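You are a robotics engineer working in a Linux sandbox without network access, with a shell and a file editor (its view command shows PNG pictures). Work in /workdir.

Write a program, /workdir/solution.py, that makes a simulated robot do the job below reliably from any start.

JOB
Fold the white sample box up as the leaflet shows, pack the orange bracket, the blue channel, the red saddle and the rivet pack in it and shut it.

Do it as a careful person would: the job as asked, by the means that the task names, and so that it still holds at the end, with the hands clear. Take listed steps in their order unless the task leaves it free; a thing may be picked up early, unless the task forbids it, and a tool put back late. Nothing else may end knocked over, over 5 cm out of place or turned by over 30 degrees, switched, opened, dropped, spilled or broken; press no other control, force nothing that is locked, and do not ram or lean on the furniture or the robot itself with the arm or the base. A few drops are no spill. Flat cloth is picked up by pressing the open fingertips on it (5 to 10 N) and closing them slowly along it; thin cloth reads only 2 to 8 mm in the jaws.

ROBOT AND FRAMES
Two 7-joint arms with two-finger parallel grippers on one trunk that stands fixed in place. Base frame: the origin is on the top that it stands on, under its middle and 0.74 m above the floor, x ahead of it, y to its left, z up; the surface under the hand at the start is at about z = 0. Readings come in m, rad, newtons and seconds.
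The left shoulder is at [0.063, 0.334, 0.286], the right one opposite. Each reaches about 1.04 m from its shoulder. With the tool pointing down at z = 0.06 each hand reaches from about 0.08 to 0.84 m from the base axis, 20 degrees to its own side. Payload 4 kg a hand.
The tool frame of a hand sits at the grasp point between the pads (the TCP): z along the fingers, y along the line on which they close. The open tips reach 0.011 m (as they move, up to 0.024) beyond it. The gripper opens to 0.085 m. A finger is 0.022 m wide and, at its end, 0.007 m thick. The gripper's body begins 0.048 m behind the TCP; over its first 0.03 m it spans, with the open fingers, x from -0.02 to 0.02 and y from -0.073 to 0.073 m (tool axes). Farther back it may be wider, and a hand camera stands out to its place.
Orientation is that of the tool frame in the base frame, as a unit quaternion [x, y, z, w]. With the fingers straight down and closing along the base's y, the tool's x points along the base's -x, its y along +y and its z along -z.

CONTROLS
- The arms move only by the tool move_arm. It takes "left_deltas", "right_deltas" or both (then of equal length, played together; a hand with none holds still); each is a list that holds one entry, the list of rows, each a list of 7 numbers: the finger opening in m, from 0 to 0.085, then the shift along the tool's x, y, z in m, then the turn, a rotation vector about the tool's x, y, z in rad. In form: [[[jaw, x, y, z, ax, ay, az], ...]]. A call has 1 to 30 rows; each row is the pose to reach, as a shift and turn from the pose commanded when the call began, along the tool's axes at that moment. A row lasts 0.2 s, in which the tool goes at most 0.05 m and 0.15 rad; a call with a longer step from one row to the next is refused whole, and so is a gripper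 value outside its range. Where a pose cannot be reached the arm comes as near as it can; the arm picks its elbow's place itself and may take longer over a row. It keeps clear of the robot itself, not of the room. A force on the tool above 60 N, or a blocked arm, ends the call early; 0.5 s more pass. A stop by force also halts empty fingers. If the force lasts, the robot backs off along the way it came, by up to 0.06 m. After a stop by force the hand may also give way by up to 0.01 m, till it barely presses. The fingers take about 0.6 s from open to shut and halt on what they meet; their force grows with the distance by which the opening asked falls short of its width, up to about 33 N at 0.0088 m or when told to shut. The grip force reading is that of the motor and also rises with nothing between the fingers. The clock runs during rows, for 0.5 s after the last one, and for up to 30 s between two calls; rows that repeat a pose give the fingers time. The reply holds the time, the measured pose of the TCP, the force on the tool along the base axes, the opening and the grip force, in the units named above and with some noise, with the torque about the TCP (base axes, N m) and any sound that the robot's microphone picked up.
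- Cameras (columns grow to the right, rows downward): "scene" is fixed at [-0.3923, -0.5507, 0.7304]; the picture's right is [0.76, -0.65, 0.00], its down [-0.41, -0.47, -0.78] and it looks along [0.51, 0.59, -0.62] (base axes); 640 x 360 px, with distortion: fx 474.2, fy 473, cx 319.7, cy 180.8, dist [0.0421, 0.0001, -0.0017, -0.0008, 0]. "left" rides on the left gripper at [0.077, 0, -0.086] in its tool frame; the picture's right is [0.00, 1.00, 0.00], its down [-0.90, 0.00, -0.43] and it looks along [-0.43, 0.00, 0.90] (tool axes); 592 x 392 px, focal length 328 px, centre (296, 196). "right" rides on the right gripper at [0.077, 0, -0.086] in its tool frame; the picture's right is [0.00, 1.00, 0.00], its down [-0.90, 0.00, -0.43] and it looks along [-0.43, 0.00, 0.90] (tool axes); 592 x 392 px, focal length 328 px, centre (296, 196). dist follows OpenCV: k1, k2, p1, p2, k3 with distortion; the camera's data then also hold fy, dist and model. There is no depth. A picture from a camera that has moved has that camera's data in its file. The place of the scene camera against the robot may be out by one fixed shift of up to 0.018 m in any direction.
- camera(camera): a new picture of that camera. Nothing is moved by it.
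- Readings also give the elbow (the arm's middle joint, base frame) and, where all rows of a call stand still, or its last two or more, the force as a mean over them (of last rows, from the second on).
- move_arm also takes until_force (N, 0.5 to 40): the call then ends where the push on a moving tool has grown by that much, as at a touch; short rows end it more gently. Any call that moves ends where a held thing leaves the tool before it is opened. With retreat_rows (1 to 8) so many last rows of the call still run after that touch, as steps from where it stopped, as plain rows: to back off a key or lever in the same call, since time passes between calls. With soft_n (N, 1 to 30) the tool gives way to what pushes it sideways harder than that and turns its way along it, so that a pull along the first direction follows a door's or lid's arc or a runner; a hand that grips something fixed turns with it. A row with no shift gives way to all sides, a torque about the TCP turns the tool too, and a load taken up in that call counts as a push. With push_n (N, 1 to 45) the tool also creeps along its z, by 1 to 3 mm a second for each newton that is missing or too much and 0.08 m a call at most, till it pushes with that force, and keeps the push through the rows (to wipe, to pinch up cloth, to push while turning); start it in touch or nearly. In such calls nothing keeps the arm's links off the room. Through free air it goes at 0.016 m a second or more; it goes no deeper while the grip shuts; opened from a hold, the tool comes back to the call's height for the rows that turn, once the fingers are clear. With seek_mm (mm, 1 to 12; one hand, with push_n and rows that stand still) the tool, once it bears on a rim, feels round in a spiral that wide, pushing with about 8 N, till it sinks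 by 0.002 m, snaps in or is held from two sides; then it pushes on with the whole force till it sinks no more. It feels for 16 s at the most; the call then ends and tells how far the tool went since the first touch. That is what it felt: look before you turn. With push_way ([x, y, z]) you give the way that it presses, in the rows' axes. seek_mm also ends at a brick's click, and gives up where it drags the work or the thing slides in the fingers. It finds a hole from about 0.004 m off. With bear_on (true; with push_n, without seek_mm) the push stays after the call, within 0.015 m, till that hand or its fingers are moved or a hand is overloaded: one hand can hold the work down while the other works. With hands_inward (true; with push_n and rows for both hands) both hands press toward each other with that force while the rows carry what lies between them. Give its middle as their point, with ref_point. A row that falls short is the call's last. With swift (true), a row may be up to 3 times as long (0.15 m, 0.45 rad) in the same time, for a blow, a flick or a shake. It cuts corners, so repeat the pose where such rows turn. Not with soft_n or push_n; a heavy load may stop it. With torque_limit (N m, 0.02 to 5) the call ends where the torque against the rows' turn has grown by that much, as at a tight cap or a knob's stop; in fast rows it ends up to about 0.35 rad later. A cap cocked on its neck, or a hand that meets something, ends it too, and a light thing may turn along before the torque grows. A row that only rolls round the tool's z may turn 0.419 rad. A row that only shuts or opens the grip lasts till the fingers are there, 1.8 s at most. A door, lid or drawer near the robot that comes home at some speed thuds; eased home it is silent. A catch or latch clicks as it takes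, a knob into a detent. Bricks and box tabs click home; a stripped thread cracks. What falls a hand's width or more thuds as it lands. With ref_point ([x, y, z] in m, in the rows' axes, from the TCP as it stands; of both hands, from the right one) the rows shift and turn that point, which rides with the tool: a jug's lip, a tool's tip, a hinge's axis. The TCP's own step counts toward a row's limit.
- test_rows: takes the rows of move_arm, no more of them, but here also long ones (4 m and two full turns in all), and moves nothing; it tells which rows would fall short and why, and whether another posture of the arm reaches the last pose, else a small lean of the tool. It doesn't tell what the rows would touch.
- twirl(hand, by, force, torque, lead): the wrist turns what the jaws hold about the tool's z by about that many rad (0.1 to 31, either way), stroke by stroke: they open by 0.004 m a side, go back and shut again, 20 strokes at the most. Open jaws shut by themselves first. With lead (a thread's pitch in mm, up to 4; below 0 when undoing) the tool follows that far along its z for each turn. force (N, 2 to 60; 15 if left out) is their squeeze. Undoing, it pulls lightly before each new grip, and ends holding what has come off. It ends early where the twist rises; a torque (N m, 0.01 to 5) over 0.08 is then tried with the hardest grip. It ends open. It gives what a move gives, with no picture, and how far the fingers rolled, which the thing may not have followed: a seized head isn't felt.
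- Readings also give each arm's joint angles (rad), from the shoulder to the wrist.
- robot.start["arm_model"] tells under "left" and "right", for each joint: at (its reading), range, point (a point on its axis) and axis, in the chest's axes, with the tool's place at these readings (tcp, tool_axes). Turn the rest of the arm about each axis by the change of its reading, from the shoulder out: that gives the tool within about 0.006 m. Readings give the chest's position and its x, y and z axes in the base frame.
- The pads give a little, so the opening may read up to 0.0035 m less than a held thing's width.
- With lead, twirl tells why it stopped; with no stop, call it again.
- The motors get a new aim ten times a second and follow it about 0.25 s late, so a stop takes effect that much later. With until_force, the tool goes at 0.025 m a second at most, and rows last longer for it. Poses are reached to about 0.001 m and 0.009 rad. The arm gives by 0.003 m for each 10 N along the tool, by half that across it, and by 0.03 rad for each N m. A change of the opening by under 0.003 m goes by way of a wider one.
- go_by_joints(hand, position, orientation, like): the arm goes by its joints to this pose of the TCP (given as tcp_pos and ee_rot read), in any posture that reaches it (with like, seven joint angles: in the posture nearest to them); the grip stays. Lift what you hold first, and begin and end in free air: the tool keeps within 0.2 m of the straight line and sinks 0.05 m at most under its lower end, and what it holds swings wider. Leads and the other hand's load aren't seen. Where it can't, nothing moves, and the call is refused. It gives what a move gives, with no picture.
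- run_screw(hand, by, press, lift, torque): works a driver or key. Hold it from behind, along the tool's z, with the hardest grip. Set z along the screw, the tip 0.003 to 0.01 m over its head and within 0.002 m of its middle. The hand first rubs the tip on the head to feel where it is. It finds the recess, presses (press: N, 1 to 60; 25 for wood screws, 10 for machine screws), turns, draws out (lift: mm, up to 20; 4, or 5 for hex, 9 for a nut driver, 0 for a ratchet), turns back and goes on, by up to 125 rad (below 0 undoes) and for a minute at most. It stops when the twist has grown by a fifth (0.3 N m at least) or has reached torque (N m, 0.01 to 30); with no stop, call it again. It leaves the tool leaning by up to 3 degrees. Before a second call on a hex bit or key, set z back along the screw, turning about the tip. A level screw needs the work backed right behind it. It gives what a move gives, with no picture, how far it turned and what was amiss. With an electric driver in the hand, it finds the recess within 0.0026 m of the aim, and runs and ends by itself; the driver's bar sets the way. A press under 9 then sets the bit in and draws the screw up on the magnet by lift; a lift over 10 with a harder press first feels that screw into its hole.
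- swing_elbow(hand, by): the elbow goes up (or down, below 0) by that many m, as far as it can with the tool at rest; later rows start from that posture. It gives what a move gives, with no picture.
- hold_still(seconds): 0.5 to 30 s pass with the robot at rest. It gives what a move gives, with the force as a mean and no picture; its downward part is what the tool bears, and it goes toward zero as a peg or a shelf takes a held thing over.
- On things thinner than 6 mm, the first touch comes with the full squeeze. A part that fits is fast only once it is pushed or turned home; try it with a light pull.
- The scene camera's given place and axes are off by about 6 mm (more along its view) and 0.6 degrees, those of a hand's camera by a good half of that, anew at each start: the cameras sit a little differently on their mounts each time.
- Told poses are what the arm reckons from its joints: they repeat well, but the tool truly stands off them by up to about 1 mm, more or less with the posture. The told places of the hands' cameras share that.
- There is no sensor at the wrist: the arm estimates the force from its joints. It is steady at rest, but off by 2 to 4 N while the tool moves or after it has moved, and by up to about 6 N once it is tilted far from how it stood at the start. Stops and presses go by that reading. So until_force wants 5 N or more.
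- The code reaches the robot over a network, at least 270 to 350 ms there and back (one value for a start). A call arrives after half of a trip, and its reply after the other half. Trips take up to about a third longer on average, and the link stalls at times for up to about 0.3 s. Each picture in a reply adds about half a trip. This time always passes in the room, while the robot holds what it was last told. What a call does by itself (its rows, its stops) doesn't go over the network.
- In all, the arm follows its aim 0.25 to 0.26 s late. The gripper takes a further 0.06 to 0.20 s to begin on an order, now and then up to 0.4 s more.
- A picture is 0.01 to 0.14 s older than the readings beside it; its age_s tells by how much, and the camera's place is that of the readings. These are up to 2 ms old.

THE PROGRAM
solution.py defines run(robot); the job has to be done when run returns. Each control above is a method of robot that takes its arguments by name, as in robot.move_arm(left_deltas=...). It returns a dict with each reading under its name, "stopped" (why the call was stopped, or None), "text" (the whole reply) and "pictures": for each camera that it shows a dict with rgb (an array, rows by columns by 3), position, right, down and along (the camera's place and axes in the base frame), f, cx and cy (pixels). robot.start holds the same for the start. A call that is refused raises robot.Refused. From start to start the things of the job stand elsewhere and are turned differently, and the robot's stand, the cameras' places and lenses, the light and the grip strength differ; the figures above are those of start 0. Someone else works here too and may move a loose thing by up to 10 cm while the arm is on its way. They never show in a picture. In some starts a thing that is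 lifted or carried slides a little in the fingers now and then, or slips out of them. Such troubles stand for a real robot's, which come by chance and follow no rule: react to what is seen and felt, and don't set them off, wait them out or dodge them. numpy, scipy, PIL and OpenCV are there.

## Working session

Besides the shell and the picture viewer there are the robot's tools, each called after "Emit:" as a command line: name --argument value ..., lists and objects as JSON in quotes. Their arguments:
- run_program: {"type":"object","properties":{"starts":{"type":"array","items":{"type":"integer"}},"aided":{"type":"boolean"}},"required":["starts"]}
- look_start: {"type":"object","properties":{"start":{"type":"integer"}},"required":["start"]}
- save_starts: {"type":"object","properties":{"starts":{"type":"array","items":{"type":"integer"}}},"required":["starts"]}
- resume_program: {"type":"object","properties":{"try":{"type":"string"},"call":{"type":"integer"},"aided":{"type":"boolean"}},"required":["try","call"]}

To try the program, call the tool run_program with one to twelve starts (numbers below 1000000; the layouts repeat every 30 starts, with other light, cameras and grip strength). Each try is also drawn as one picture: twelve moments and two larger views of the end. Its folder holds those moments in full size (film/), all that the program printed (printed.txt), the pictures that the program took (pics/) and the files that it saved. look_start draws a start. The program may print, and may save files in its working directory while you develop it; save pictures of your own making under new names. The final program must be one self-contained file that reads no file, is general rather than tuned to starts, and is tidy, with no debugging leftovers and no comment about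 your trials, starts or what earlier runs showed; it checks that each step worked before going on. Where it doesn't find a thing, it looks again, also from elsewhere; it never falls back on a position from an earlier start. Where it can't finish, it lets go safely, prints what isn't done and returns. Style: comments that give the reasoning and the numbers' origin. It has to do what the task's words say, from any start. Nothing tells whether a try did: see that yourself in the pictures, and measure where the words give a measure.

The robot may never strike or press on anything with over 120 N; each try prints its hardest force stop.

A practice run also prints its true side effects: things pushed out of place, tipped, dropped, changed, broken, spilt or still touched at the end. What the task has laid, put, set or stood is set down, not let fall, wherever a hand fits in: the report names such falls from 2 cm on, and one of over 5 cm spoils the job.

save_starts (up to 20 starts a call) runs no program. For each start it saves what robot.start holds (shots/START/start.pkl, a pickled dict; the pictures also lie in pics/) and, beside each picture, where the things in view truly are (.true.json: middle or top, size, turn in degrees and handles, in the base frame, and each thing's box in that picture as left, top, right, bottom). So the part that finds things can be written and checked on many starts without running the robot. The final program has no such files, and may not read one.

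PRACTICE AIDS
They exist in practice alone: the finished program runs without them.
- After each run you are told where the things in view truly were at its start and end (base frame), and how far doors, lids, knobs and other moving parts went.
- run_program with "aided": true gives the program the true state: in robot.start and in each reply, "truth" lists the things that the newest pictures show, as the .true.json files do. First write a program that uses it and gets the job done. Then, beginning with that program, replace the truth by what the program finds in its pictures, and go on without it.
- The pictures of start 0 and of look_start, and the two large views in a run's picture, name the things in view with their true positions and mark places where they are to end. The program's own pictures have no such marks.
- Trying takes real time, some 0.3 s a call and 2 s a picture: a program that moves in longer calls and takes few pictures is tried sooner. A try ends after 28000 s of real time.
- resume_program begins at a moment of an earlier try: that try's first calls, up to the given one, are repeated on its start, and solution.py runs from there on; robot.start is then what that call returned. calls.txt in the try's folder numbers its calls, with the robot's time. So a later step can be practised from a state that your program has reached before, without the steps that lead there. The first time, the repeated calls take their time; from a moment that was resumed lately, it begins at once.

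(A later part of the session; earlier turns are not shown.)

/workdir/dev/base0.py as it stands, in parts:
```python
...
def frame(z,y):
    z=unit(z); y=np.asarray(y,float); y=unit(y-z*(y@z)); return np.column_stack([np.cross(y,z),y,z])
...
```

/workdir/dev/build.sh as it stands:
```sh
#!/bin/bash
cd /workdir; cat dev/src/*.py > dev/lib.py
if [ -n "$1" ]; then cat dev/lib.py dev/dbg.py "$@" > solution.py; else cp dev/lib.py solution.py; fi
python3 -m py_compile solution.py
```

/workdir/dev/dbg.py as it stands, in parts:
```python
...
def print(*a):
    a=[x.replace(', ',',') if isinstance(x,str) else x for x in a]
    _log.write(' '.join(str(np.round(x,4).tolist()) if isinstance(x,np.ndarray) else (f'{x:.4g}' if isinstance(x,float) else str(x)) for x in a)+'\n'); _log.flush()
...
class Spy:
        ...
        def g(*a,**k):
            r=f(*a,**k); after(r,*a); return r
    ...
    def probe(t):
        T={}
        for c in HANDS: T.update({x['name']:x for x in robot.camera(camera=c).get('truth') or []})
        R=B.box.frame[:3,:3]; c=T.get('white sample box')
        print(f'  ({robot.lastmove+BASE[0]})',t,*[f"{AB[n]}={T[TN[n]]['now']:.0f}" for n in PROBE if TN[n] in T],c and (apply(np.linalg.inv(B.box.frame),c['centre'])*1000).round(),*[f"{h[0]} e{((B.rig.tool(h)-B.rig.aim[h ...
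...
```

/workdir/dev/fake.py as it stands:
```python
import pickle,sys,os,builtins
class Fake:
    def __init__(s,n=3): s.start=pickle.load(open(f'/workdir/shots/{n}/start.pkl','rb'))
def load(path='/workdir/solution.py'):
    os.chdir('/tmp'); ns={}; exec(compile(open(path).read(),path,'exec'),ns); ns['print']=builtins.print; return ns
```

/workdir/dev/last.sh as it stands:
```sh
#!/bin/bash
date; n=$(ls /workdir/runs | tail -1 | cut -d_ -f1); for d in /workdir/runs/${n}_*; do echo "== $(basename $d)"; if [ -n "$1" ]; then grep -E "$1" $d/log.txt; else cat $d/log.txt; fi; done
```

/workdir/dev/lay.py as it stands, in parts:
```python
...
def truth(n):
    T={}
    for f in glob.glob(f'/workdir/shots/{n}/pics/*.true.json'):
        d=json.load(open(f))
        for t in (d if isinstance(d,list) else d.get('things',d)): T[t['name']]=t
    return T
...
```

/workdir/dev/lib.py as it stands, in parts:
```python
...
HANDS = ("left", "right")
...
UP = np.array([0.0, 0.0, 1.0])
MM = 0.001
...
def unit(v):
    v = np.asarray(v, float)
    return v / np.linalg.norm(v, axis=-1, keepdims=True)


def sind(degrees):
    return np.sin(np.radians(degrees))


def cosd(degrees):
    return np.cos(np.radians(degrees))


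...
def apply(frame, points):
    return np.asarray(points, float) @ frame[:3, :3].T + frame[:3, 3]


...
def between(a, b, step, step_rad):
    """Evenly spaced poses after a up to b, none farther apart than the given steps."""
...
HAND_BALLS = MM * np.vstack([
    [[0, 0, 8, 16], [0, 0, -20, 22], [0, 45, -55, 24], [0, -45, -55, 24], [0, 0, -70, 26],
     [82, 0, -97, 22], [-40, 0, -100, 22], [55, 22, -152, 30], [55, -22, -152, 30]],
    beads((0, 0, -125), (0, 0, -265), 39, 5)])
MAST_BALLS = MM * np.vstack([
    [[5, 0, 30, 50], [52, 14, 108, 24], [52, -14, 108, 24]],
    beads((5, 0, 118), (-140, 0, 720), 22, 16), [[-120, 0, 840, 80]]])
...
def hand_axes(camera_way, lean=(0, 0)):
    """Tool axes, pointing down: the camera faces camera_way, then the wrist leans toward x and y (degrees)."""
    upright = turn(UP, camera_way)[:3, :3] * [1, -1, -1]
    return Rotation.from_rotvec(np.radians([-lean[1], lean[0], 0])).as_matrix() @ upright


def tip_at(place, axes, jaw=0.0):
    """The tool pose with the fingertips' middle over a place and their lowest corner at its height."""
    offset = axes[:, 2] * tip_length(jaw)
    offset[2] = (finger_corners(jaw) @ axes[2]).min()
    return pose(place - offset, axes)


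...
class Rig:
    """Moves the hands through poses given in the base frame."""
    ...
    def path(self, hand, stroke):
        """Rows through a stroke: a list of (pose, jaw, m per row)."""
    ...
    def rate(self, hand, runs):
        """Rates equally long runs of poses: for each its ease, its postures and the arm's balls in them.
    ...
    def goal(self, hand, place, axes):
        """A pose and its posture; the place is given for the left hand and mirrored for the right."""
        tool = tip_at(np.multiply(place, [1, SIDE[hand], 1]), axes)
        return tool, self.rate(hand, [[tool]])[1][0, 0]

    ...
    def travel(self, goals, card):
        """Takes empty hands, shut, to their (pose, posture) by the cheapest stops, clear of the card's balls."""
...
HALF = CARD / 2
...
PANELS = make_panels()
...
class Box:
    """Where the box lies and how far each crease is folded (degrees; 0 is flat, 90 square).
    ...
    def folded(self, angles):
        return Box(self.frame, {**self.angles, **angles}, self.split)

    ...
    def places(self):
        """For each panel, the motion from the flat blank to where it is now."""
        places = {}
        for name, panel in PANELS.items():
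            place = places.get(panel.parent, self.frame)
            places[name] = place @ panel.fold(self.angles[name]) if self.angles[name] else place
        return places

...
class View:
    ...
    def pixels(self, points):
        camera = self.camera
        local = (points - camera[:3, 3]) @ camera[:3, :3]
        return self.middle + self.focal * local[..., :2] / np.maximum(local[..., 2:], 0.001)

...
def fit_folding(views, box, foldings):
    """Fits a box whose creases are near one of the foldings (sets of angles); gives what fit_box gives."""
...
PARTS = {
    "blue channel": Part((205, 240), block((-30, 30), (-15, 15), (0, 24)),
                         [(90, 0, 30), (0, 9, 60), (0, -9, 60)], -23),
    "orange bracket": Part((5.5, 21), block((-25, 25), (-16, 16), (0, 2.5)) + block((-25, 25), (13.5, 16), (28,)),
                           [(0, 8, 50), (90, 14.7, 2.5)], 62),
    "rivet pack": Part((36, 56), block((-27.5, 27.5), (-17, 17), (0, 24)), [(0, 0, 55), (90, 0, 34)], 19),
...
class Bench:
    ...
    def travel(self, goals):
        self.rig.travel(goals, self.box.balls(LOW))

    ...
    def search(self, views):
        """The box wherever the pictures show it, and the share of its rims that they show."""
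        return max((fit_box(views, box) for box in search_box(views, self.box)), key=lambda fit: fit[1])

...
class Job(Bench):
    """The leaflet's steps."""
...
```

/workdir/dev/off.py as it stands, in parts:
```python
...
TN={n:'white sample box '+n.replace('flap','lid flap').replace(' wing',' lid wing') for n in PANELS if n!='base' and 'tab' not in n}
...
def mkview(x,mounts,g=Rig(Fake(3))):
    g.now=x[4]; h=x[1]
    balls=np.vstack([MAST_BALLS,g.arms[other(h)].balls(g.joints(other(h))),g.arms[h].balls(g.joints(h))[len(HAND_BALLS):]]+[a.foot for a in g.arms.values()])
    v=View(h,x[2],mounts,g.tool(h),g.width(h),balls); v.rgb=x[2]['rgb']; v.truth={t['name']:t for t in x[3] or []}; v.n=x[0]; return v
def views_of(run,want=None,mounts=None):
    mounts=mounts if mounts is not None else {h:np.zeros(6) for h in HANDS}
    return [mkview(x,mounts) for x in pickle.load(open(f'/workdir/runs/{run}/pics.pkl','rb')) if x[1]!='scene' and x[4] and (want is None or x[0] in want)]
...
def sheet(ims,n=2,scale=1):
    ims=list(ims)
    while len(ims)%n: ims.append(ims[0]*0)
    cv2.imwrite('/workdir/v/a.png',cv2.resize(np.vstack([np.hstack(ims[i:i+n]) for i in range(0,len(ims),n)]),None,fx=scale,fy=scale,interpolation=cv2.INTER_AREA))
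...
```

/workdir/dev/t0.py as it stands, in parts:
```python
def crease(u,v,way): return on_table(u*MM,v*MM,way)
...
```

```bash
cd /workdir; for n in 12 19; do echo == $n; grep -E "riv|ora|Broke|FAIL|\[[0-9]+ " runs/066_start$n/log.txt | cut -c1-200 | head -24; done;  for n in 0 6 9; do echo == $n; sed -n '/^PACK/,$p' runs/066_start$n/log.txt | cut -c1-120; done; cat v/part.py
```

```text
== 12
#26 t102 ora 193,-174,-133 e[0,0] 0 
#26 t102 riv 28,-235,122 e[0,-1] -5 
#44 t153 ora 194,-174,-132 e[1,0] 1 
   [46 move_arm] stopped in row 8 (left hand): the force on the tool changed by as much as was asked; the commanded pose now lies on the row's line,as far along as the tool got
Broke off a try: the fingers do not get round the orange bracket
#50 t164 ora 142,-208,-137 e[0,0] 1 
#54 t174 ora 143,-208,-138 e[1,0] 0 
#63 t193 ora 212,-381,-136 e[1,-1] 1 
   [222 move_arm] heard: click,click
#367 t1060 ora 212,-381,-137 e[1,-1] -0 
#376 t1082 ora 216,62,178 e[0,0] -2 
#391 t1126 riv SOUGHT 28,-236,-59 e[0,-2] -6 
#408 t1186 riv SOUGHT 28,-235,122 e[0,-1] -5 
#425 t1247 riv SOUGHT 27,-236,-57 e[-1,-2] -4 
#442 t1307 riv SOUGHT 27,-235,123 e[-1,-1] -4 
#459 t1367 riv SOUGHT 28,-236,-57 e[0,-2] -4 
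#476 t1428 riv SOUGHT 28,-236,-58 e[0,-2] -5 
#493 t1488 riv SOUGHT 28,-236,-57 e[0,-2] -4 
#510 t1549 riv SOUGHT 28,-236,-58 e[0,-2] -5 
#527 t1610 riv SOUGHT 28,-236,-58 e[0,-2] -5 
#544 t1670 riv SOUGHT 28,-236,-57 e[0,-2] -4 
#561 t1730 riv SOUGHT 28,-236,122 e[0,-2] -5 
#578 t1791 riv SOUGHT 28,-236,-57 e[0,-2] -4 
#595 t1851 riv SOUGHT 28,-236,-58 e[0,-2] -5 
== 19
#26 t95 ora 189,301,140 e[1,-1] 1 
#26 t95 riv 3,233,15 e[0,0] -2 
   [308 move_arm] heard: click,click
#437 t1291 ora 187,302,138 e[-1,0] -1 
#446 t1312 ora 253,64,-180 e[-1,0] 0 
#453 t1327 riv 3,234,17 e[0,1] -0 
   [457 move_arm] right hand out of reach,approached as far as the arm can: row 7 (row 7: the arm would meet the other arm; short by 0.016 m and 0.0 rad)
Broke off a try: a pose is out of reach
#462 t1346 riv 30,233,-165 e[0,0] -1 
#477 t1398 riv SOUGHT 28,234,-166 e[-2,1] -2 
#493 t1454 riv SOUGHT 28,234,16 e[-2,1] -0 
#510 t1512 riv SOUGHT 29,233,15 e[-1,0] -1 
#526 t1568 riv SOUGHT 29,234,15 e[-1,1] -1 
#542 t1624 riv SOUGHT 29,233,16 e[-1,0] -0 
#558 t1680 riv SOUGHT 29,234,14 e[-1,1] -2 
#575 t1738 riv SOUGHT 29,234,-165 e[-1,1] -1 
#591 t1795 riv SOUGHT 29,234,-166 e[-1,1] -2 
#598 t1819 riv 30,234,-164 e[0,1] 0 
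#607 t1841 riv 308,197,-134 e[1,-1] 1 
#613 t1858 riv 307,198,44 e[0,0] -1 
#622 t1881 riv 255,21,3 e[0,0] -0 
FAILED a part lies in the way of the box
== 0
PACK
#386 t1143 box 233,-61,88 s0.81 tilt1 e-1.1-3.7-1.3 BW=45/43
#394 t1159 box 253,-0,-1 s0.83 tilt1 e-0.3+1.1-0.8
#399 t1172 blu 340,228,-42 e[1,0] -0 
#408 t1194 blu 257,-24,179 e[0,0] -0 
#410 t1194 box 251,-2,-0 s0.73 tilt1 e-2.0-0.6+0.1
#415 t1212 ora 213,293,-44 e[1,2] -0 
#433 t1260 ora SOUGHT 255,58,-1 e[0,0] -1 
#435 t1260 box 252,-1,-1 s0.84 tilt1 e-0.9+0.4-0.1
#438 t1271 riv 373,324,3 e[1,1] -0 
#447 t1292 riv 257,18,179 e[1,0] -1 
#449 t1292 box 252,-2,-1 s0.74 e-0.6-0.7-0.0
#454 t1313 red 181,-412,136 e[1,0] 0 
#463 t1334 red 257,-65,-1 e[1,0] 0 
#465 t1334 box 253,-2,-0 s0.78 e+0.4-0.1+0.5
SHUT
#469 t1347 box 253,-2,-1 s0.82 e+0.3-0.1-0.2
#477 t1362 box 231,-60,90 s0.76 e+0.2-1.3-0.4
FAILED a part lies in the way of the box
== 6
PACK
#355 t1006 blu 415,135,60 e[0,-1] -0 
   [360 move_arm] stopped in row 13 (left hand): the force on the tool changed by as much as was asked; the commanded po
#364 t1025 blu 373,323,-122 e[0,-1] -1 
#368 t1030 box 232,-62,89 s0.82 tilt1 e-2.1-1.7-1.0 BW=45/43
#376 t1045 box 252,-0,-1 s0.82 tilt1 e-2.3-0.6-0.9
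#381 t1061 blu 373,324,-122 e[0,0] -1 
#390 t1082 blu 255,-24,179 e[-1,-1] -0 
#392 t1082 box 252,-0,-0 s0.93 tilt1 e-2.1-0.5-0.1
#396 t1097 ora 245,261,-98 e[0,1] -3 
#414 t1157 ora SOUGHT 257,60,0 e[1,-2] -2 
#416 t1157 box 252,-1,-0 s0.87 tilt1 e-1.9-1.2-0.2
#419 t1170 riv 341,227,83 e[1,-1] -0 
#428 t1190 riv 256,18,-0 e[1,0] -0 
#430 t1190 box 252,-2,-0 s0.76 tilt1 e-2.4-1.7-0.1
#436 t1214 red 179,-414,158 e[1,-1] 1 
#445 t1235 red 256,-73,179 e[1,-9] -1 
#447 t1235 box 252,-1,-0 s0.74 tilt1 e-2.2-1.1-0.3
#451 t1245 red 256,-65,180 e[1,-1] -0 
#460 t1263 red 257,-64,180 e[1,-2] -0 
#462 t1263 box 251,-1,0 s0.74 tilt1 e-2.5-1.0+0.1
SHUT
#466 t1273 box 253,-1,-1 s0.85 tilt1 e-1.0-1.6-0.6
#474 t1288 box 231,-60,89 s0.78 tilt1 e-2.3-0.7-0.3
FAILED a part lies in the way of the box
== 9
PACK
#324 t934 box 230,-62,90 s0.86 tilt1 e-2.0-0.0-0.5 BW=45/43
#332 t949 box 252,-0,-0 s0.87 tilt1 e-1.1-0.9-0.1
#337 t970 blu 244,-349,-49 e[1,-1] 0 
#346 t991 blu 256,-24,180 e[2,-1] -0 
#348 t991 box 253,-1,-0 s0.93 tilt1 e-0.1-1.6-0.2
#352 t1002 ora 277,-251,-8 e[1,-1] 1 
#361 t1024 ora 258,61,-1 e[1,0] -0 
#363 t1024 box 254,-0,-0 s0.86 tilt1 e+1.1-1.3-0.2
#367 t1038 riv 179,-285,152 e[1,-1] 1 
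#376 t1060 riv 259,20,-0 e[2,2] 1 
#378 t1060 box 254,-1,-0 s0.80 tilt1 e+0.8-1.8-0.1
#383 t1077 red 217,393,-129 e[-1,-1] -1 
   [388 move_arm] stopped in row 16 (right hand): the force on the tool changed by as much as was asked; the commanded p
#392 t1100 red 258,-67,179 e[0,-3] -1 
#394 t1100 box 253,1,-0 s0.80 tilt1 e-0.1-0.1-0.3
SHUT
#398 t1108 box 253,-1,-0 s0.88 tilt1 e-0.3-1.7-0.2
#406 t1123 box 230,-60,90 s0.82 tilt1 e-0.8-0.1-0.2
FAILED a part lies in the way of the box
import sys; sys.path.insert(0,'/workdir/dev')
from off import *
run=sys.argv[1]; name=[n for n in PARTS if n.startswith(sys.argv[2])][0]; S,G=pickle.load(open(f'/workdir/runs/{run}/states.pkl','rb')); ims=[]
for v in views_of(run,list(map(int,sys.argv[3:])),S[min(S)]['mounts']):
    F=find_part([v],name); im=draw(v); print(v.n,F is not None and xyh(F),v.truth.get(name,{}).get('centre'),[(b[1].round(3),b[3].sum()) for b in blobs(v,PARTS[name])])
    low,high=PARTS[name].hues; m=(v.colour>np.interp(np.abs(v.hue - 26), (8, 20, 60), (0.58, 0.47, 0.4)))&(v.hue>low-6)&(v.hue<high+6); print(' hue',np.percentile(v.hue[m],[10,50,90]).round(1),'sat',np.percentile(v.colour[m],[10,50,90]).round(2))
    c,_=cv2.findContours(cv2.resize(np.uint8(m),None,fx=2,fy=2,interpolation=0),cv2.RETR_LIST,cv2.CHAIN_APPROX_NONE); cv2.drawContours(im,c,-1,(255,255,0),1)
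    if F is not None: cv2.polylines(im,[cv2.convexHull(np.int32(v.pixels(apply(F,PARTS[name].corners))*2+1))],True,(0,255,0),1)
    ims.append(im[150:600,300:900])
pickle.dump(ims,open('/tmp/ims_'+sys.argv[2]+sys.argv[3],'wb')); sheet(ims,3)
```

```bash
cd /workdir; sed -i 's/F=find_part(\[v\],name)/F=find_part([v],name,Box(S[max(k for k in S if k<=v.n)]["frame"]))/; s/ims.append(im\[150:600,300:900\])/ims.append(im[150:650,300:900])/' v/part.py; grep camera runs/066_start12/calls.txt | awk '$1>376&&$1<392{printf $1" "}'; echo; grep camera runs/066_start0/calls.txt | awk '$1>415&&$1<434{printf $1" "}'; echo; grep camera runs/066_start6/calls.txt | awk '$1>396&&$1<415{printf $1" "}'; echo;  grep camera runs/066_start19/calls.txt | awk '$1>462&&$1<478{printf $1" "}'
```

```text
377 378 382 386 387 390 391 
424 428 429 432 433 
405 409 410 413 414 
463 464 468 472 473 476 477 
```

```bash
cd /workdir; python3 v/part.py 066_start12 riv 382; python3 v/part.py 066_start19 riv 468 453; python3 v/part.py 066_start0 ora 424; python3 v/part.py 066_start6 ora 405; python3 v/part.py 066_start12 ora 44; python3 - <<'E'
import sys; sys.path.insert(0,'/workdir/dev')
from off import *
sheet(sum((pickle.load(open('/tmp/ims_'+k,'rb')) for k in('riv382','riv468','ora424','ora405','ora44')),[]),3,0.9)
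E
```

```text
382 False [0.028, -0.234, 0.012] [(array([ 0.026, -0.233,  0.012]), np.int64(18))]
 hue [37.9 44.6 45.8] sat [0.66 0.76 0.9 ]
453 [3.1, 233.5, 16.9] [0.003, 0.233, 0.012] [(array([0.004, 0.233, 0.012]), np.int64(24))]
 hue [42.8 45.7 46.2] sat [0.58 0.67 0.71]
468 False [0.03, 0.233, 0.012] [(array([0.03 , 0.233, 0.012]), np.int64(18))]
 hue [39.7 44.9 46.9] sat [0.65 0.75 0.84]
424 False [0.255, 0.058, 0.017] [(array([0.255, 0.059, 0.012]), np.int64(24))]
 hue [10.  11.7 25.2] sat [0.59 0.76 0.85]
405 False [0.256, 0.062, 0.017] [(array([0.256, 0.061, 0.012]), np.int64(24))]
 hue [10.5 11.4 12.3] sat [0.62 0.76 0.82]
44 [193.5, -174.2, -132.1] [0.193, -0.174, 0.014] [(array([ 0.199, -0.18 ,  0.012]), np.int64(24))]
 hue [12.  14.2 16.2] sat [0.7  0.88 0.97]
```

View /workdir/v/a.png

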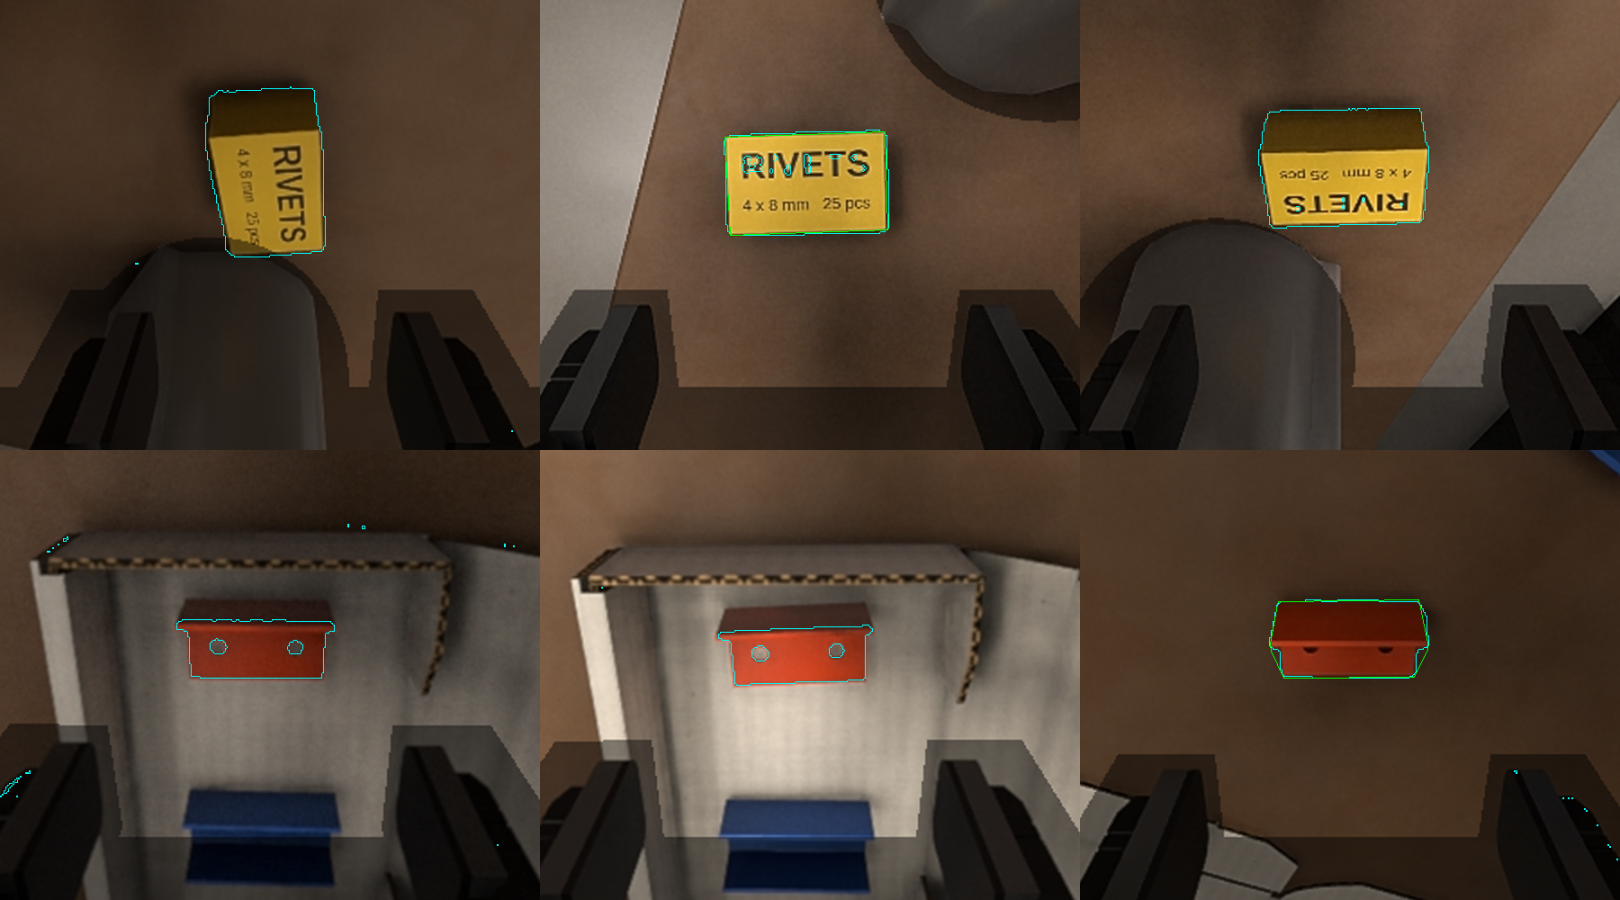

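```bash
cd /workdir; python3 - <<'E'
import sys; sys.path.insert(0,'/workdir/dev')
from off import *
for run,n,(x,y) in (('066_start0',424,(255,610-450)),('066_start6',405,(790-540,618-450))):
    v=views_of(run,[n])[0]; X,Y=int((x/.9+300)/2),int((y/.9+150)/2)
    print(v.hue[Y-3:Y+4,X-30:X+30:10].round(0),v.colour[Y-3:Y+4,X-30:X+30:10].round(2))
# table statistics
H=np.zeros((12,8))
for run in glob.glob('runs/066_*'):
    P=pickle.load(open(run+'/pics.pkl','rb'))
    for x in P[14::12]:
        v=mkview(x,{h:np.zeros(6) for h in HANDS}); m=v.clear>0
        for t in v.truth.values():
            if t['name'] in PARTS:
                p=v.pixels(np.array(t['centre'])); m=m&(np.hypot(*(np.mgrid[:392,:592][::-1]-p[:,None,None]))>90)
        ok=m&(v.colour>.2)
        for i,h in enumerate(range(8,32,2)):
            for j,s in enumerate(np.arange(.25,.65,.05)): H[i,j]+=cv2.morphologyEx(np.uint8(ok&(v.hue<h)&(v.hue>-14)&(v.colour>s)),cv2.MORPH_OPEN,np.ones((3,3))).sum()
np.set_printoptions(suppress=True,linewidth=200); print(np.c_[np.arange(8,32,2),H].astype(int))
E
cat > dev/t.py <<'E'
def test(robot):
    import re
    B=Job(robot); g=B.rig; rng=np.random.default_rng(1)
    g.travel({h:g.rests[h][1] for h in HANDS},g.room)
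    g.travel({'right':g.goal('right',(0.3,0.0,0.15),hand_axes(0))},g.room)
    out=[]
    for k in range(150):
        kind=k%3; c=np.array([(0.06,0.33),(0.06,-0.33),(0.03,0)][kind]); a=rng.uniform(*[(-90,0),(0,90),(-90,90)][kind])
        ax=hand_axes(rng.uniform(-120,120),rng.uniform(-15,15,2)); d=np.array([cosd(a),sind(a)])
        P=[tip_at(np.array([*(c+d*r),0.03]),ax) for r in np.linspace(0.21,0.06,26)]
        e,q,b=g.rate('right',np.array(P)[:,None])
        if e[0]<0.5: continue
        rows=g.rows('right',[(p,0.03) for p in between(g.aim['right'],P[0],0.15,0.9)[:-1]+P][-30:])
        try: t=robot.test_rows(right_deltas=[rows])['text']
        except Exception as ex: print(ex); continue
        m=re.search(r'\(row (\d+): ([^;]*); short by ([\d.]+)',t)
        if m: out.append((kind,P,int(m[1])-1-(len(rows)-26),m[2],float(m[3])))
        elif k<9: print(t[:300])
    pickle.dump(out,open('probe.pkl','wb'))
E
dev/build.sh dev/t.py
```

```text
[[12.  8. 13.  8. 10.  9.]
 [13.  9. 12.  9. 11.  8.]
 [13. 11.  9. 10. 11.  9.]
 [12. 12.  5.  9. 10. 10.]
 [ 9. 12.  5.  8. 11. 11.]
 [ 9. 13.  5.  9. 12. 12.]
 [ 9. 13.  5.  9. 12. 13.]] [[0.43 0.4  0.48 0.46 0.45 0.41]
 [0.44 0.4  0.48 0.45 0.45 0.42]
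 [0.42 0.42 0.44 0.44 0.44 0.42]
 [0.41 0.43 0.42 0.44 0.44 0.44]
 [0.4  0.43 0.43 0.44 0.45 0.45]
 [0.4  0.41 0.42 0.45 0.47 0.44]
 [0.4  0.4  0.41 0.45 0.47 0.43]]
[[ 9. 11. 10. 12. 14. 11.]
 [10. 11. 11. 12. 14. 12.]
 [10. 11. 11. 12. 13. 11.]
 [10. 11. 11. 12. 11. 10.]
 [ 9. 11. 10. 12. 10. 12.]
 [10. 12. 10. 12. 11. 12.]
 [10. 13. 11. 12. 12. 12.]] [[0.43 0.45 0.45 0.41 0.39 0.39]
 [0.42 0.45 0.45 0.41 0.4  0.39]
 [0.41 0.44 0.45 0.41 0.4  0.39]
 [0.4  0.42 0.44 0.41 0.4  0.4 ]
 [0.39 0.41 0.43 0.43 0.39 0.41]
 [0.39 0.41 0.42 0.44 0.4  0.42]
 [0.38 0.4  0.4  0.43 0.4  0.42]]
[[      8    5335    4933    4482    3953    3267    2514    1676    1141]
 [     10   15293   14804   14261   13741   13009   12097   10813    9566]
 [     12   28496   27921   27353   26737   25972   25083   23984   22783]
 [     14   30610   29052   28423   27776   26980   26040   24915   23585]
 [     16   34640   30812   29793   28509   27631   26535   25164   23769]
 [     18   43886   37402   33249   30727   29724   28190   25759   23797]
 [     20   58257   48228   39936   33105   31360   29350   26236   23845]
 [     22   72253   55078   45241   35569   33115   30512   26699   23992]
 [     24  136807  101500   57687   39125   35548   32163   27529   24313]
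 [     26 3648629 3584361 2848571  456195   57853   39769   30241   24986]
 [     28 9259851 9178248 8367683 3842787  472895   67476   35468   26339]
 [     30 9546755 9456595 8638627 4102051  604644   92493   40980   27434]]
```

Emit:
run_program --starts '[9]' --aided true

```text
start 9: the program ran to its end; ended at 55 s after 105 calls; force stops 0; side effects: none; picture: runs/071_start9/film.png
truly, at the start (base frame, m): white sample box middle [0.224, 0.097, 0.002], turned 71.0 degrees; orange bracket middle [0.124, -0.21, 0.014], turned -9.0 degrees; white sample box inside top [0.223, 0.097, 0.003], turned 71.0 degrees; blue channel middle [0.163, -0.113, 0.012], turned 131.0 degrees; red saddle middle [0.218, 0.394, 0.012], turned 142.0 degrees; rivet pack middle [0.043, -0.095, 0.012], turned -100.0 degrees; white sample box right front ear middle [0.338, 0.181, 0.002], turned to 0.0 degrees (shut 90.0, open 0.0); white sample box inner wall middle [0.342, 0.057, 0.002], turned to -0.0 degrees (shut 90.0, open 0.0); white sample box left front ear middle [0.263, -0.039, 0.002], turned to 0.0 degrees (shut 90.0, open 0.0); white sample box wall top middle [0.321, 0.064, 0.002], turned to -0.0 degrees (shut 90.0, open 0.0); white sample box right side middle [0.262, 0.207, 0.002], turned to 0.0 degrees (shut 90.0, open 0.0); white sample box front wall middle [0.299, 0.071, 0.002], turned to -0.0 degrees (shut 90.0, open 0.0); white sample box left side middle [0.187, -0.013, 0.002], turned to 0.0 degrees (shut 90.0, open 0.0); white sample box right back ear middle [0.188, 0.232, 0.002], turned to 0.0 degrees (shut 90.0, open 0.0); white sample box left back ear middle [0.113, 0.013, 0.002], turned to 0.0 degrees (shut 90.0, open 0.0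); white sample box back wall middle [0.15, 0.122, 0.002], turned to -0.0 degrees (shut 90.0, open 0.0)
truly, at the end (base frame, m): white sample box middle [0.224, 0.097, 0.002], turned 71.0 degrees; orange bracket middle [0.124, -0.21, 0.014], turned -9.0 degrees; white sample box inside top [0.223, 0.097, 0.003], turned 71.0 degrees; blue channel middle [0.163, -0.113, 0.012], turned 131.0 degrees; red saddle middle [0.218, 0.394, 0.012], turned 142.0 degrees; rivet pack middle [0.043, -0.095, 0.012], turned -100.0 degrees; white sample box left front ear middle [0.263, -0.039, 0.002], turned to 0.0 degrees (shut 90.0, open 0.0); white sample box wall top middle [0.321, 0.064, 0.002], turned to -0.0 degrees (shut 90.0, open 0.0); white sample box inner wall middle [0.342, 0.057, 0.002], turned to -0.0 degrees (shut 90.0, open 0.0); white sample box front wall middle [0.299, 0.071, 0.002], turned to -0.0 degrees (shut 90.0, open 0.0); white sample box left side middle [0.187, -0.013, 0.002], turned to 0.0 degrees (shut 90.0, open 0.0); white sample box right front ear middle [0.338, 0.181, 0.002], turned to 0.0 degrees (shut 90.0, open 0.0); white sample box left back ear middle [0.113, 0.013, 0.002], turned to 0.0 degrees (shut 90.0, open 0.0); white sample box back wall middle [0.15, 0.122, 0.002], turned to -0.0 degrees (shut 90.0, open 0.0); white sample box right side middle [0.262, 0.207, 0.002], turned to 0.0 degrees (shut 90.0, open 0.0); white sample box right back ear middle [0.188, 0.232, 0.002], turned to 0.0 degrees (shut 90.0, open 0.0)
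truly, parts that move: white sample box right front ear turns from 90 (shut) to 0 (open) degrees: 0 at the start, 0 to 0 on the way, 0 at the end; white sample box inner wall turns from 90 (shut) to 0 (open) degrees: -0 at the start, -0 to -0 on the way, -0 at the end; white sample box left front ear turns from 90 (shut) to 0 (open) degrees: 0 at the start, 0 to 0 on the way, 0 at the end; white sample box wall top turns from 90 (shut) to 0 (open) degrees: -0 at the start, -0 to -0 on the way, -0 at the end; white sample box right side turns from 90 (shut) to 0 (open) degrees: 0 at the start, 0 to 0 on the way, 0 at the end; white sample box front wall turns from 90 (shut) to 0 (open) degrees: -0 at the start, -0 to -0 on the way, -0 at the end; white sample box left side turns from 90 (shut) to 0 (open) degrees: 0 at the start, 0 to 0 on the way, 0 at the end; white sample box right back ear turns from 90 (shut) to 0 (open) degrees: 0 at the start, 0 to 0 on the way, 0 at the end
```

```bash
cd /workdir; dev/last.sh | cut -c1-400 | head; cat > v/marg.py <<'E'
import sys; sys.path.insert(0,'/workdir/dev')
from off import *
g=Rig(Fake(9)); A=g.arms
for kind,P,i,why,s in sorted(pickle.load(open(glob.glob('/workdir/runs/*/probe.pkl')[-1],'rb')),key=lambda o:o[0]):
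    if i<1 or 'joint' in why: continue
    T=P[i].copy(); T[:3,3]-=unit(P[1][:3,3]-P[0][:3,3])*s
    e,q,b=g.rate('right',[[T]]); b=b[0,0]; O=[A['left'].foot,A['right'].foot,MAST_BALLS][kind]
    if kind==1: b=b[:len(HAND_BALLS)]
    D=np.linalg.norm(b[:,None,:3]-O[:,:3],axis=2)-b[:,3:]-O[:,3]; k=np.unravel_index(D.argmin(),D.shape)
    print(f'{kind}:{D.min()*1000:.0f}({k[0]},{k[1]})',why[-6:],end=' | ')
E
python3 v/marg.py
```

```text
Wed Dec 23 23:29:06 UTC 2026
== 071_start9
every row is in reach
every row is in reach
every row is in reach
0:3(8,3) er arm | 0:3(8,3) s body | 0:6(3,2) s body | 0:-1(8,3) s body | 0:9(2,1) s body | 0:2(6,2) s body | 0:-1(2,2) s body | 0:-2(8,3) s body | 0:8(2,1) er arm | 0:1(3,2) s body | 0:18(8,3) er arm | 0:1(13,5) er arm | 0:-1(5,2) s body | 0:18(14,5) er arm | 0:3(8,3) s body | 0:5(3,2) s body | 0:-5(6,2) er arm | 0:2(3,1) s body | 0:-0(3,1) er arm | 0:17(14,5) er arm | 0:14(12,5) er arm | 0:-1(3,1) s body | 0:1(3,1) s body | 0:19(12,5) er arm | 0:-5(2,2) s body | 0:3(2,2) s body | 0:-2(8,3) s body | 0:2(6,2) s body | 0:2(3,1) er arm | 0:5(6,2) er arm | 0:6(6,3) s body | 0:6(6,2) er arm | 0:1(3,1) s body | 0:8(6,2) er arm | 0:5(5,2) s body | 0:-1(3,2) s body | 0:-1(6,2) s body | 0:9(3,1) er arm | 0:0(12,5) s body | 0:5(3,1) er arm | 0:4(3,1) er arm | 0:-4(8,3) s body | 0:8(2,1) er arm | 0:7(6,2) s body | 0:-2(2,2) s body | 2:-5(4,1) s body | 2:-21(3,2) s body | 2:-17(7,5) s body | 2:-16(4,1) s body | 2:-16(7,5) s body | 2:-35(2,1) s body | 2:-30(2,1) s body | 
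```

```bash
cd /workdir; python3 v/show.py 066_start5 539 569; cat v/show.py
```

```text
import sys; sys.path.insert(0,'/workdir/dev')
from off import *
# usage: show.py RUN log# ...  (two pictures before each log number with the fitted box)
run=sys.argv[1]; S,G=pickle.load(open(f'/workdir/runs/{run}/states.pkl','rb')); ims=[]
base=int(os.environ.get('BASE',0))
for n in map(int,sys.argv[2:]):
    s=S[n]; box=Box(s['frame'],s['angles'])
    ims+=[draw(v,box) for v in views_of(run,(n-1-base,n-base),s['mounts'])]
sheet(ims,2,float(os.environ.get('K',0.75)))
```

View /workdir/v/a.png

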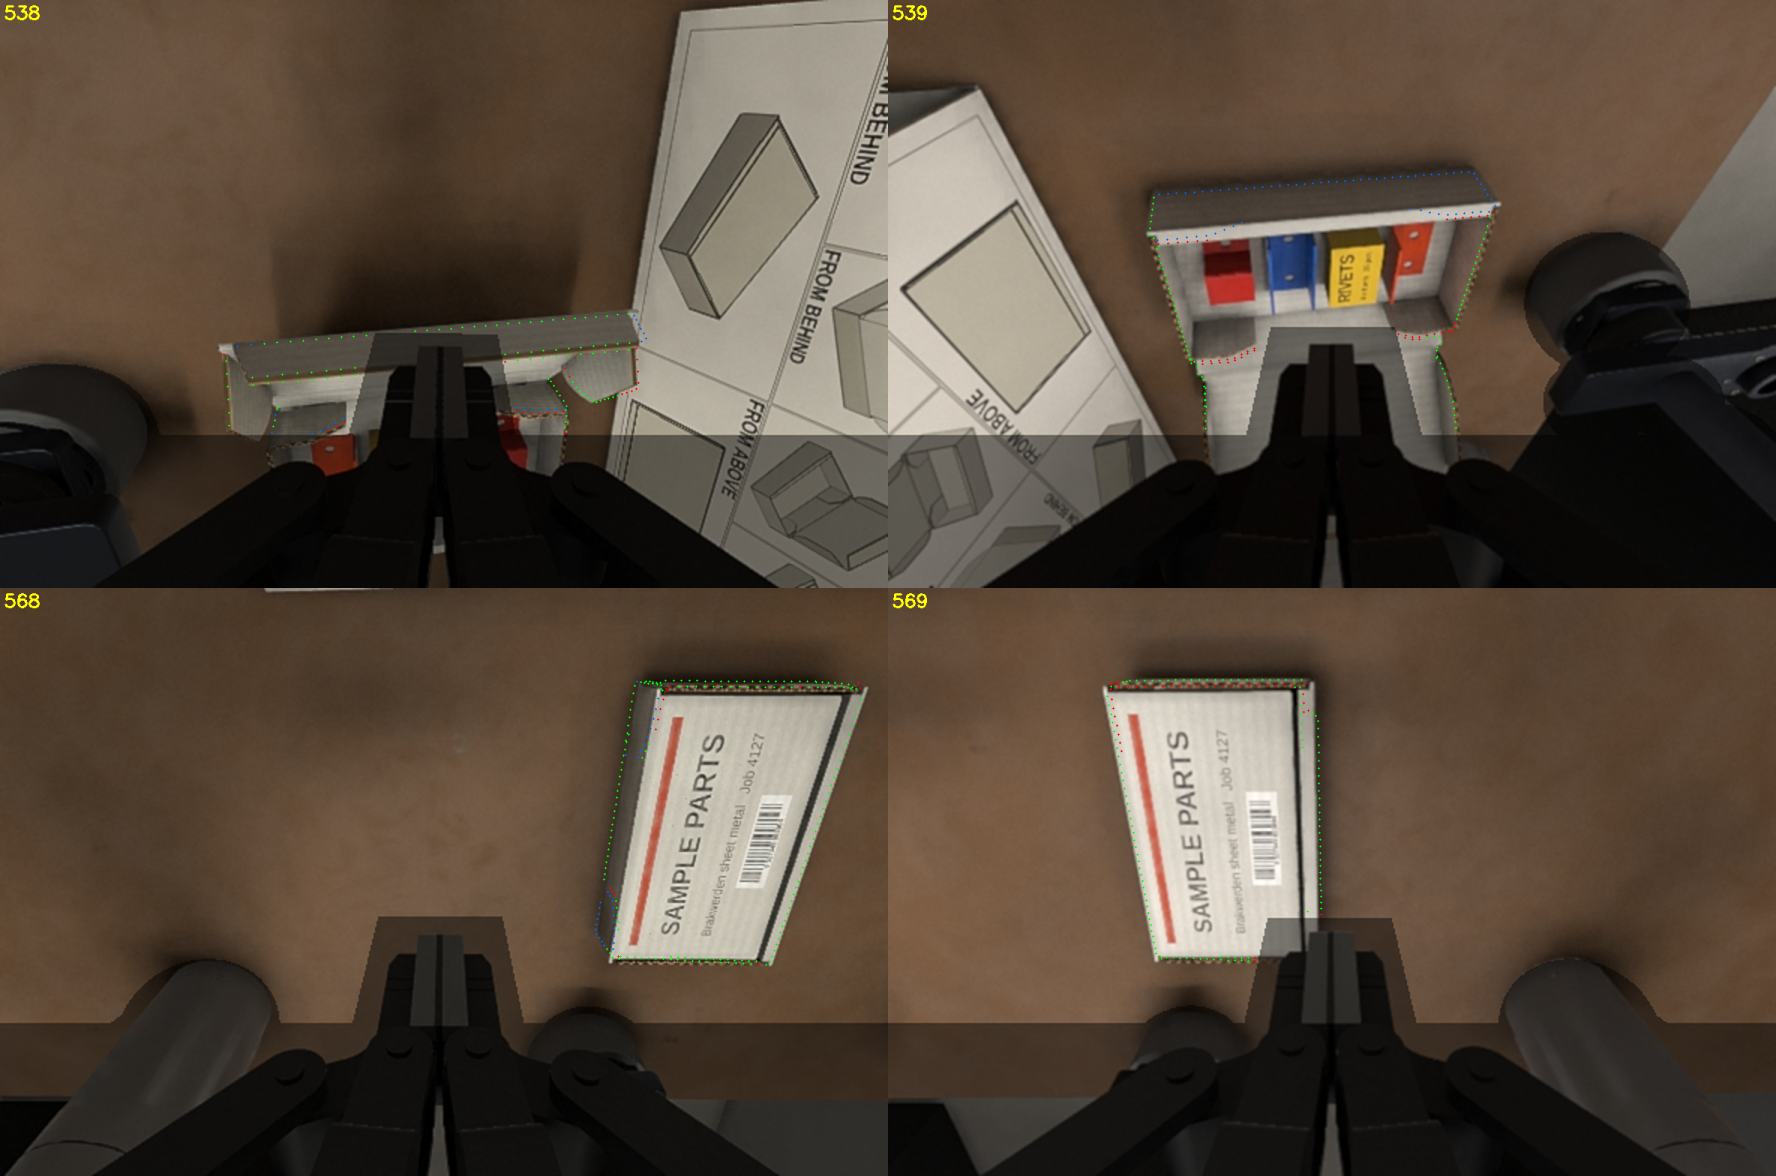

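```bash
cd /workdir; cat > v/refit.py <<'E'
import sys; sys.path.insert(0,'/workdir/dev')
from off import *
def err(box,T,names):
    E=[(apply(box.places[PANELS[n].parent],PANELS[n].crease[:3,3]+UP*HALF*MM)-T[TN[n]]['pivot'])@box.frame[:3,:3]*1000 for n in names if TN[n] in T and 'pivot' in T[TN[n]]]
    return np.mean(E,0) if E else np.full(3,np.nan)
res={}
for run in sys.argv[1:]:
    S,G=pickle.load(open(f'/workdir/runs/{run}/states.pkl','rb')); P={x[0]:x for x in pickle.load(open(f'/workdir/runs/{run}/pics.pkl','rb'))}; K=sorted(S)
    for a,n in list(zip(K,K[1:])):
        s=S[n]
        if s['angles']['back wall']<10 or s['angles']['lid']>10 or n-1 not in P or n not in P or n-4 in P and n-5 in P and False: continue
        if np.allclose(S[a]['frame'],s['frame']): continue
        V=[mkview(P[k],s['mounts']) for k in(n-1,n)]; T={**V[0].truth,**V[1].truth}; b=Box(s['frame'],s['angles']); up=b.angles['base']>10
        if not up: b=b.folded({'base':0})
        for tag,names in (('none',()),('bw',('base','back wall')),('bw+fl',('base','back wall','flap')),('all',('base','back wall','lid','flap'))):
            r,sh=fit_folding(V,b,[{k:b.angles[k] for k in names if b.angles[k]>10 or k=='lid'}])
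            res.setdefault((up,tag),[]).append([*err(r,T,['flap'] if up else ['back wall','front wall','left side','right side']),sh])
for k,v in sorted(res.items()): v=np.array(v); print(k,len(v),'mean',np.nanmean(v,0).round(2),'sd',np.nanstd(v,0).round(2),'max',np.nanmax(np.abs(v),0).round(1),'minshare',v[:,3].min().round(2))
E
(python3 v/refit.py 066_start{0,1,5,6} > /tmp/a.txt & python3 v/refit.py 066_start{9,21,28} > /tmp/b.txt; wait); cat /tmp/a.txt /tmp/b.txt
```

```text
(np.False_, 'all') 30 mean [-1.21 -0.4  -0.5   0.82] sd [1.09 1.03 0.   0.05] max [3.7 3.5 0.5 0.9] minshare 0.73
(np.False_, 'bw') 30 mean [-1.21 -0.39 -0.5   0.82] sd [1.1  1.03 0.   0.05] max [3.7 3.5 0.5 0.9] minshare 0.74
(np.False_, 'bw+fl') 30 mean [-1.21 -0.39 -0.5   0.82] sd [1.09 1.03 0.   0.05] max [3.7 3.5 0.5 0.9] minshare 0.74
(np.False_, 'none') 30 mean [-1.07 -0.39 -0.5   0.79] sd [1.56 1.04 0.   0.06] max [5.  3.8 0.5 0.9] minshare 0.66
(np.True_, 'all') 49 mean [0.57 0.21 0.56 0.91] sd [0.78 0.53 0.94 0.03] max [1.8 1.3 3.6 1. ] minshare 0.81
(np.True_, 'bw') 49 mean [0.57 0.21 0.64 0.91] sd [0.82 0.56 1.04 0.03] max [1.8 1.4 3.9 1. ] minshare 0.81
(np.True_, 'bw+fl') 49 mean [0.55 0.2  0.65 0.91] sd [0.78 0.53 0.99 0.03] max [1.8 1.4 3.9 1. ] minshare 0.81
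(np.True_, 'none') 49 mean [ 1.04 -0.18  1.97  0.89] sd [0.86 0.46 0.8  0.05] max [3.  1.3 3.  1. ] minshare 0.72
(np.False_, 'all') 9 mean [-1.02 -0.38 -0.5   0.84] sd [1.13 0.98 0.   0.03] max [2.3 2.  0.5 0.9] minshare 0.79
(np.False_, 'bw') 9 mean [-0.99 -0.4  -0.5   0.83] sd [1.16 0.98 0.   0.03] max [2.2 2.  0.5 0.9] minshare 0.78
(np.False_, 'bw+fl') 9 mean [-1.   -0.4  -0.5   0.83] sd [1.17 0.98 0.   0.03] max [2.3 2.  0.5 0.9] minshare 0.78
(np.False_, 'none') 9 mean [-0.96 -0.56 -0.5   0.8 ] sd [1.21 1.07 0.   0.05] max [2.2 2.1 0.5 0.9] minshare 0.72
(np.True_, 'all') 38 mean [ 0.31 -0.43  0.37  0.92] sd [0.53 0.69 0.41 0.03] max [1.2 1.7 1.1 1. ] minshare 0.81
(np.True_, 'bw') 38 mean [ 0.22 -0.43  0.54  0.92] sd [0.56 0.66 0.42 0.03] max [1.3 1.7 1.2 1. ] minshare 0.81
(np.True_, 'bw+fl') 38 mean [ 0.26 -0.39  0.49  0.92] sd [0.53 0.7  0.46 0.03] max [1.2 1.7 1.3 1. ] minshare 0.81
(np.True_, 'none') 38 mean [ 0.84 -0.51  1.52  0.91] sd [0.66 0.55 0.64 0.03] max [2.3 1.6 2.2 1. ] minshare 0.82
```

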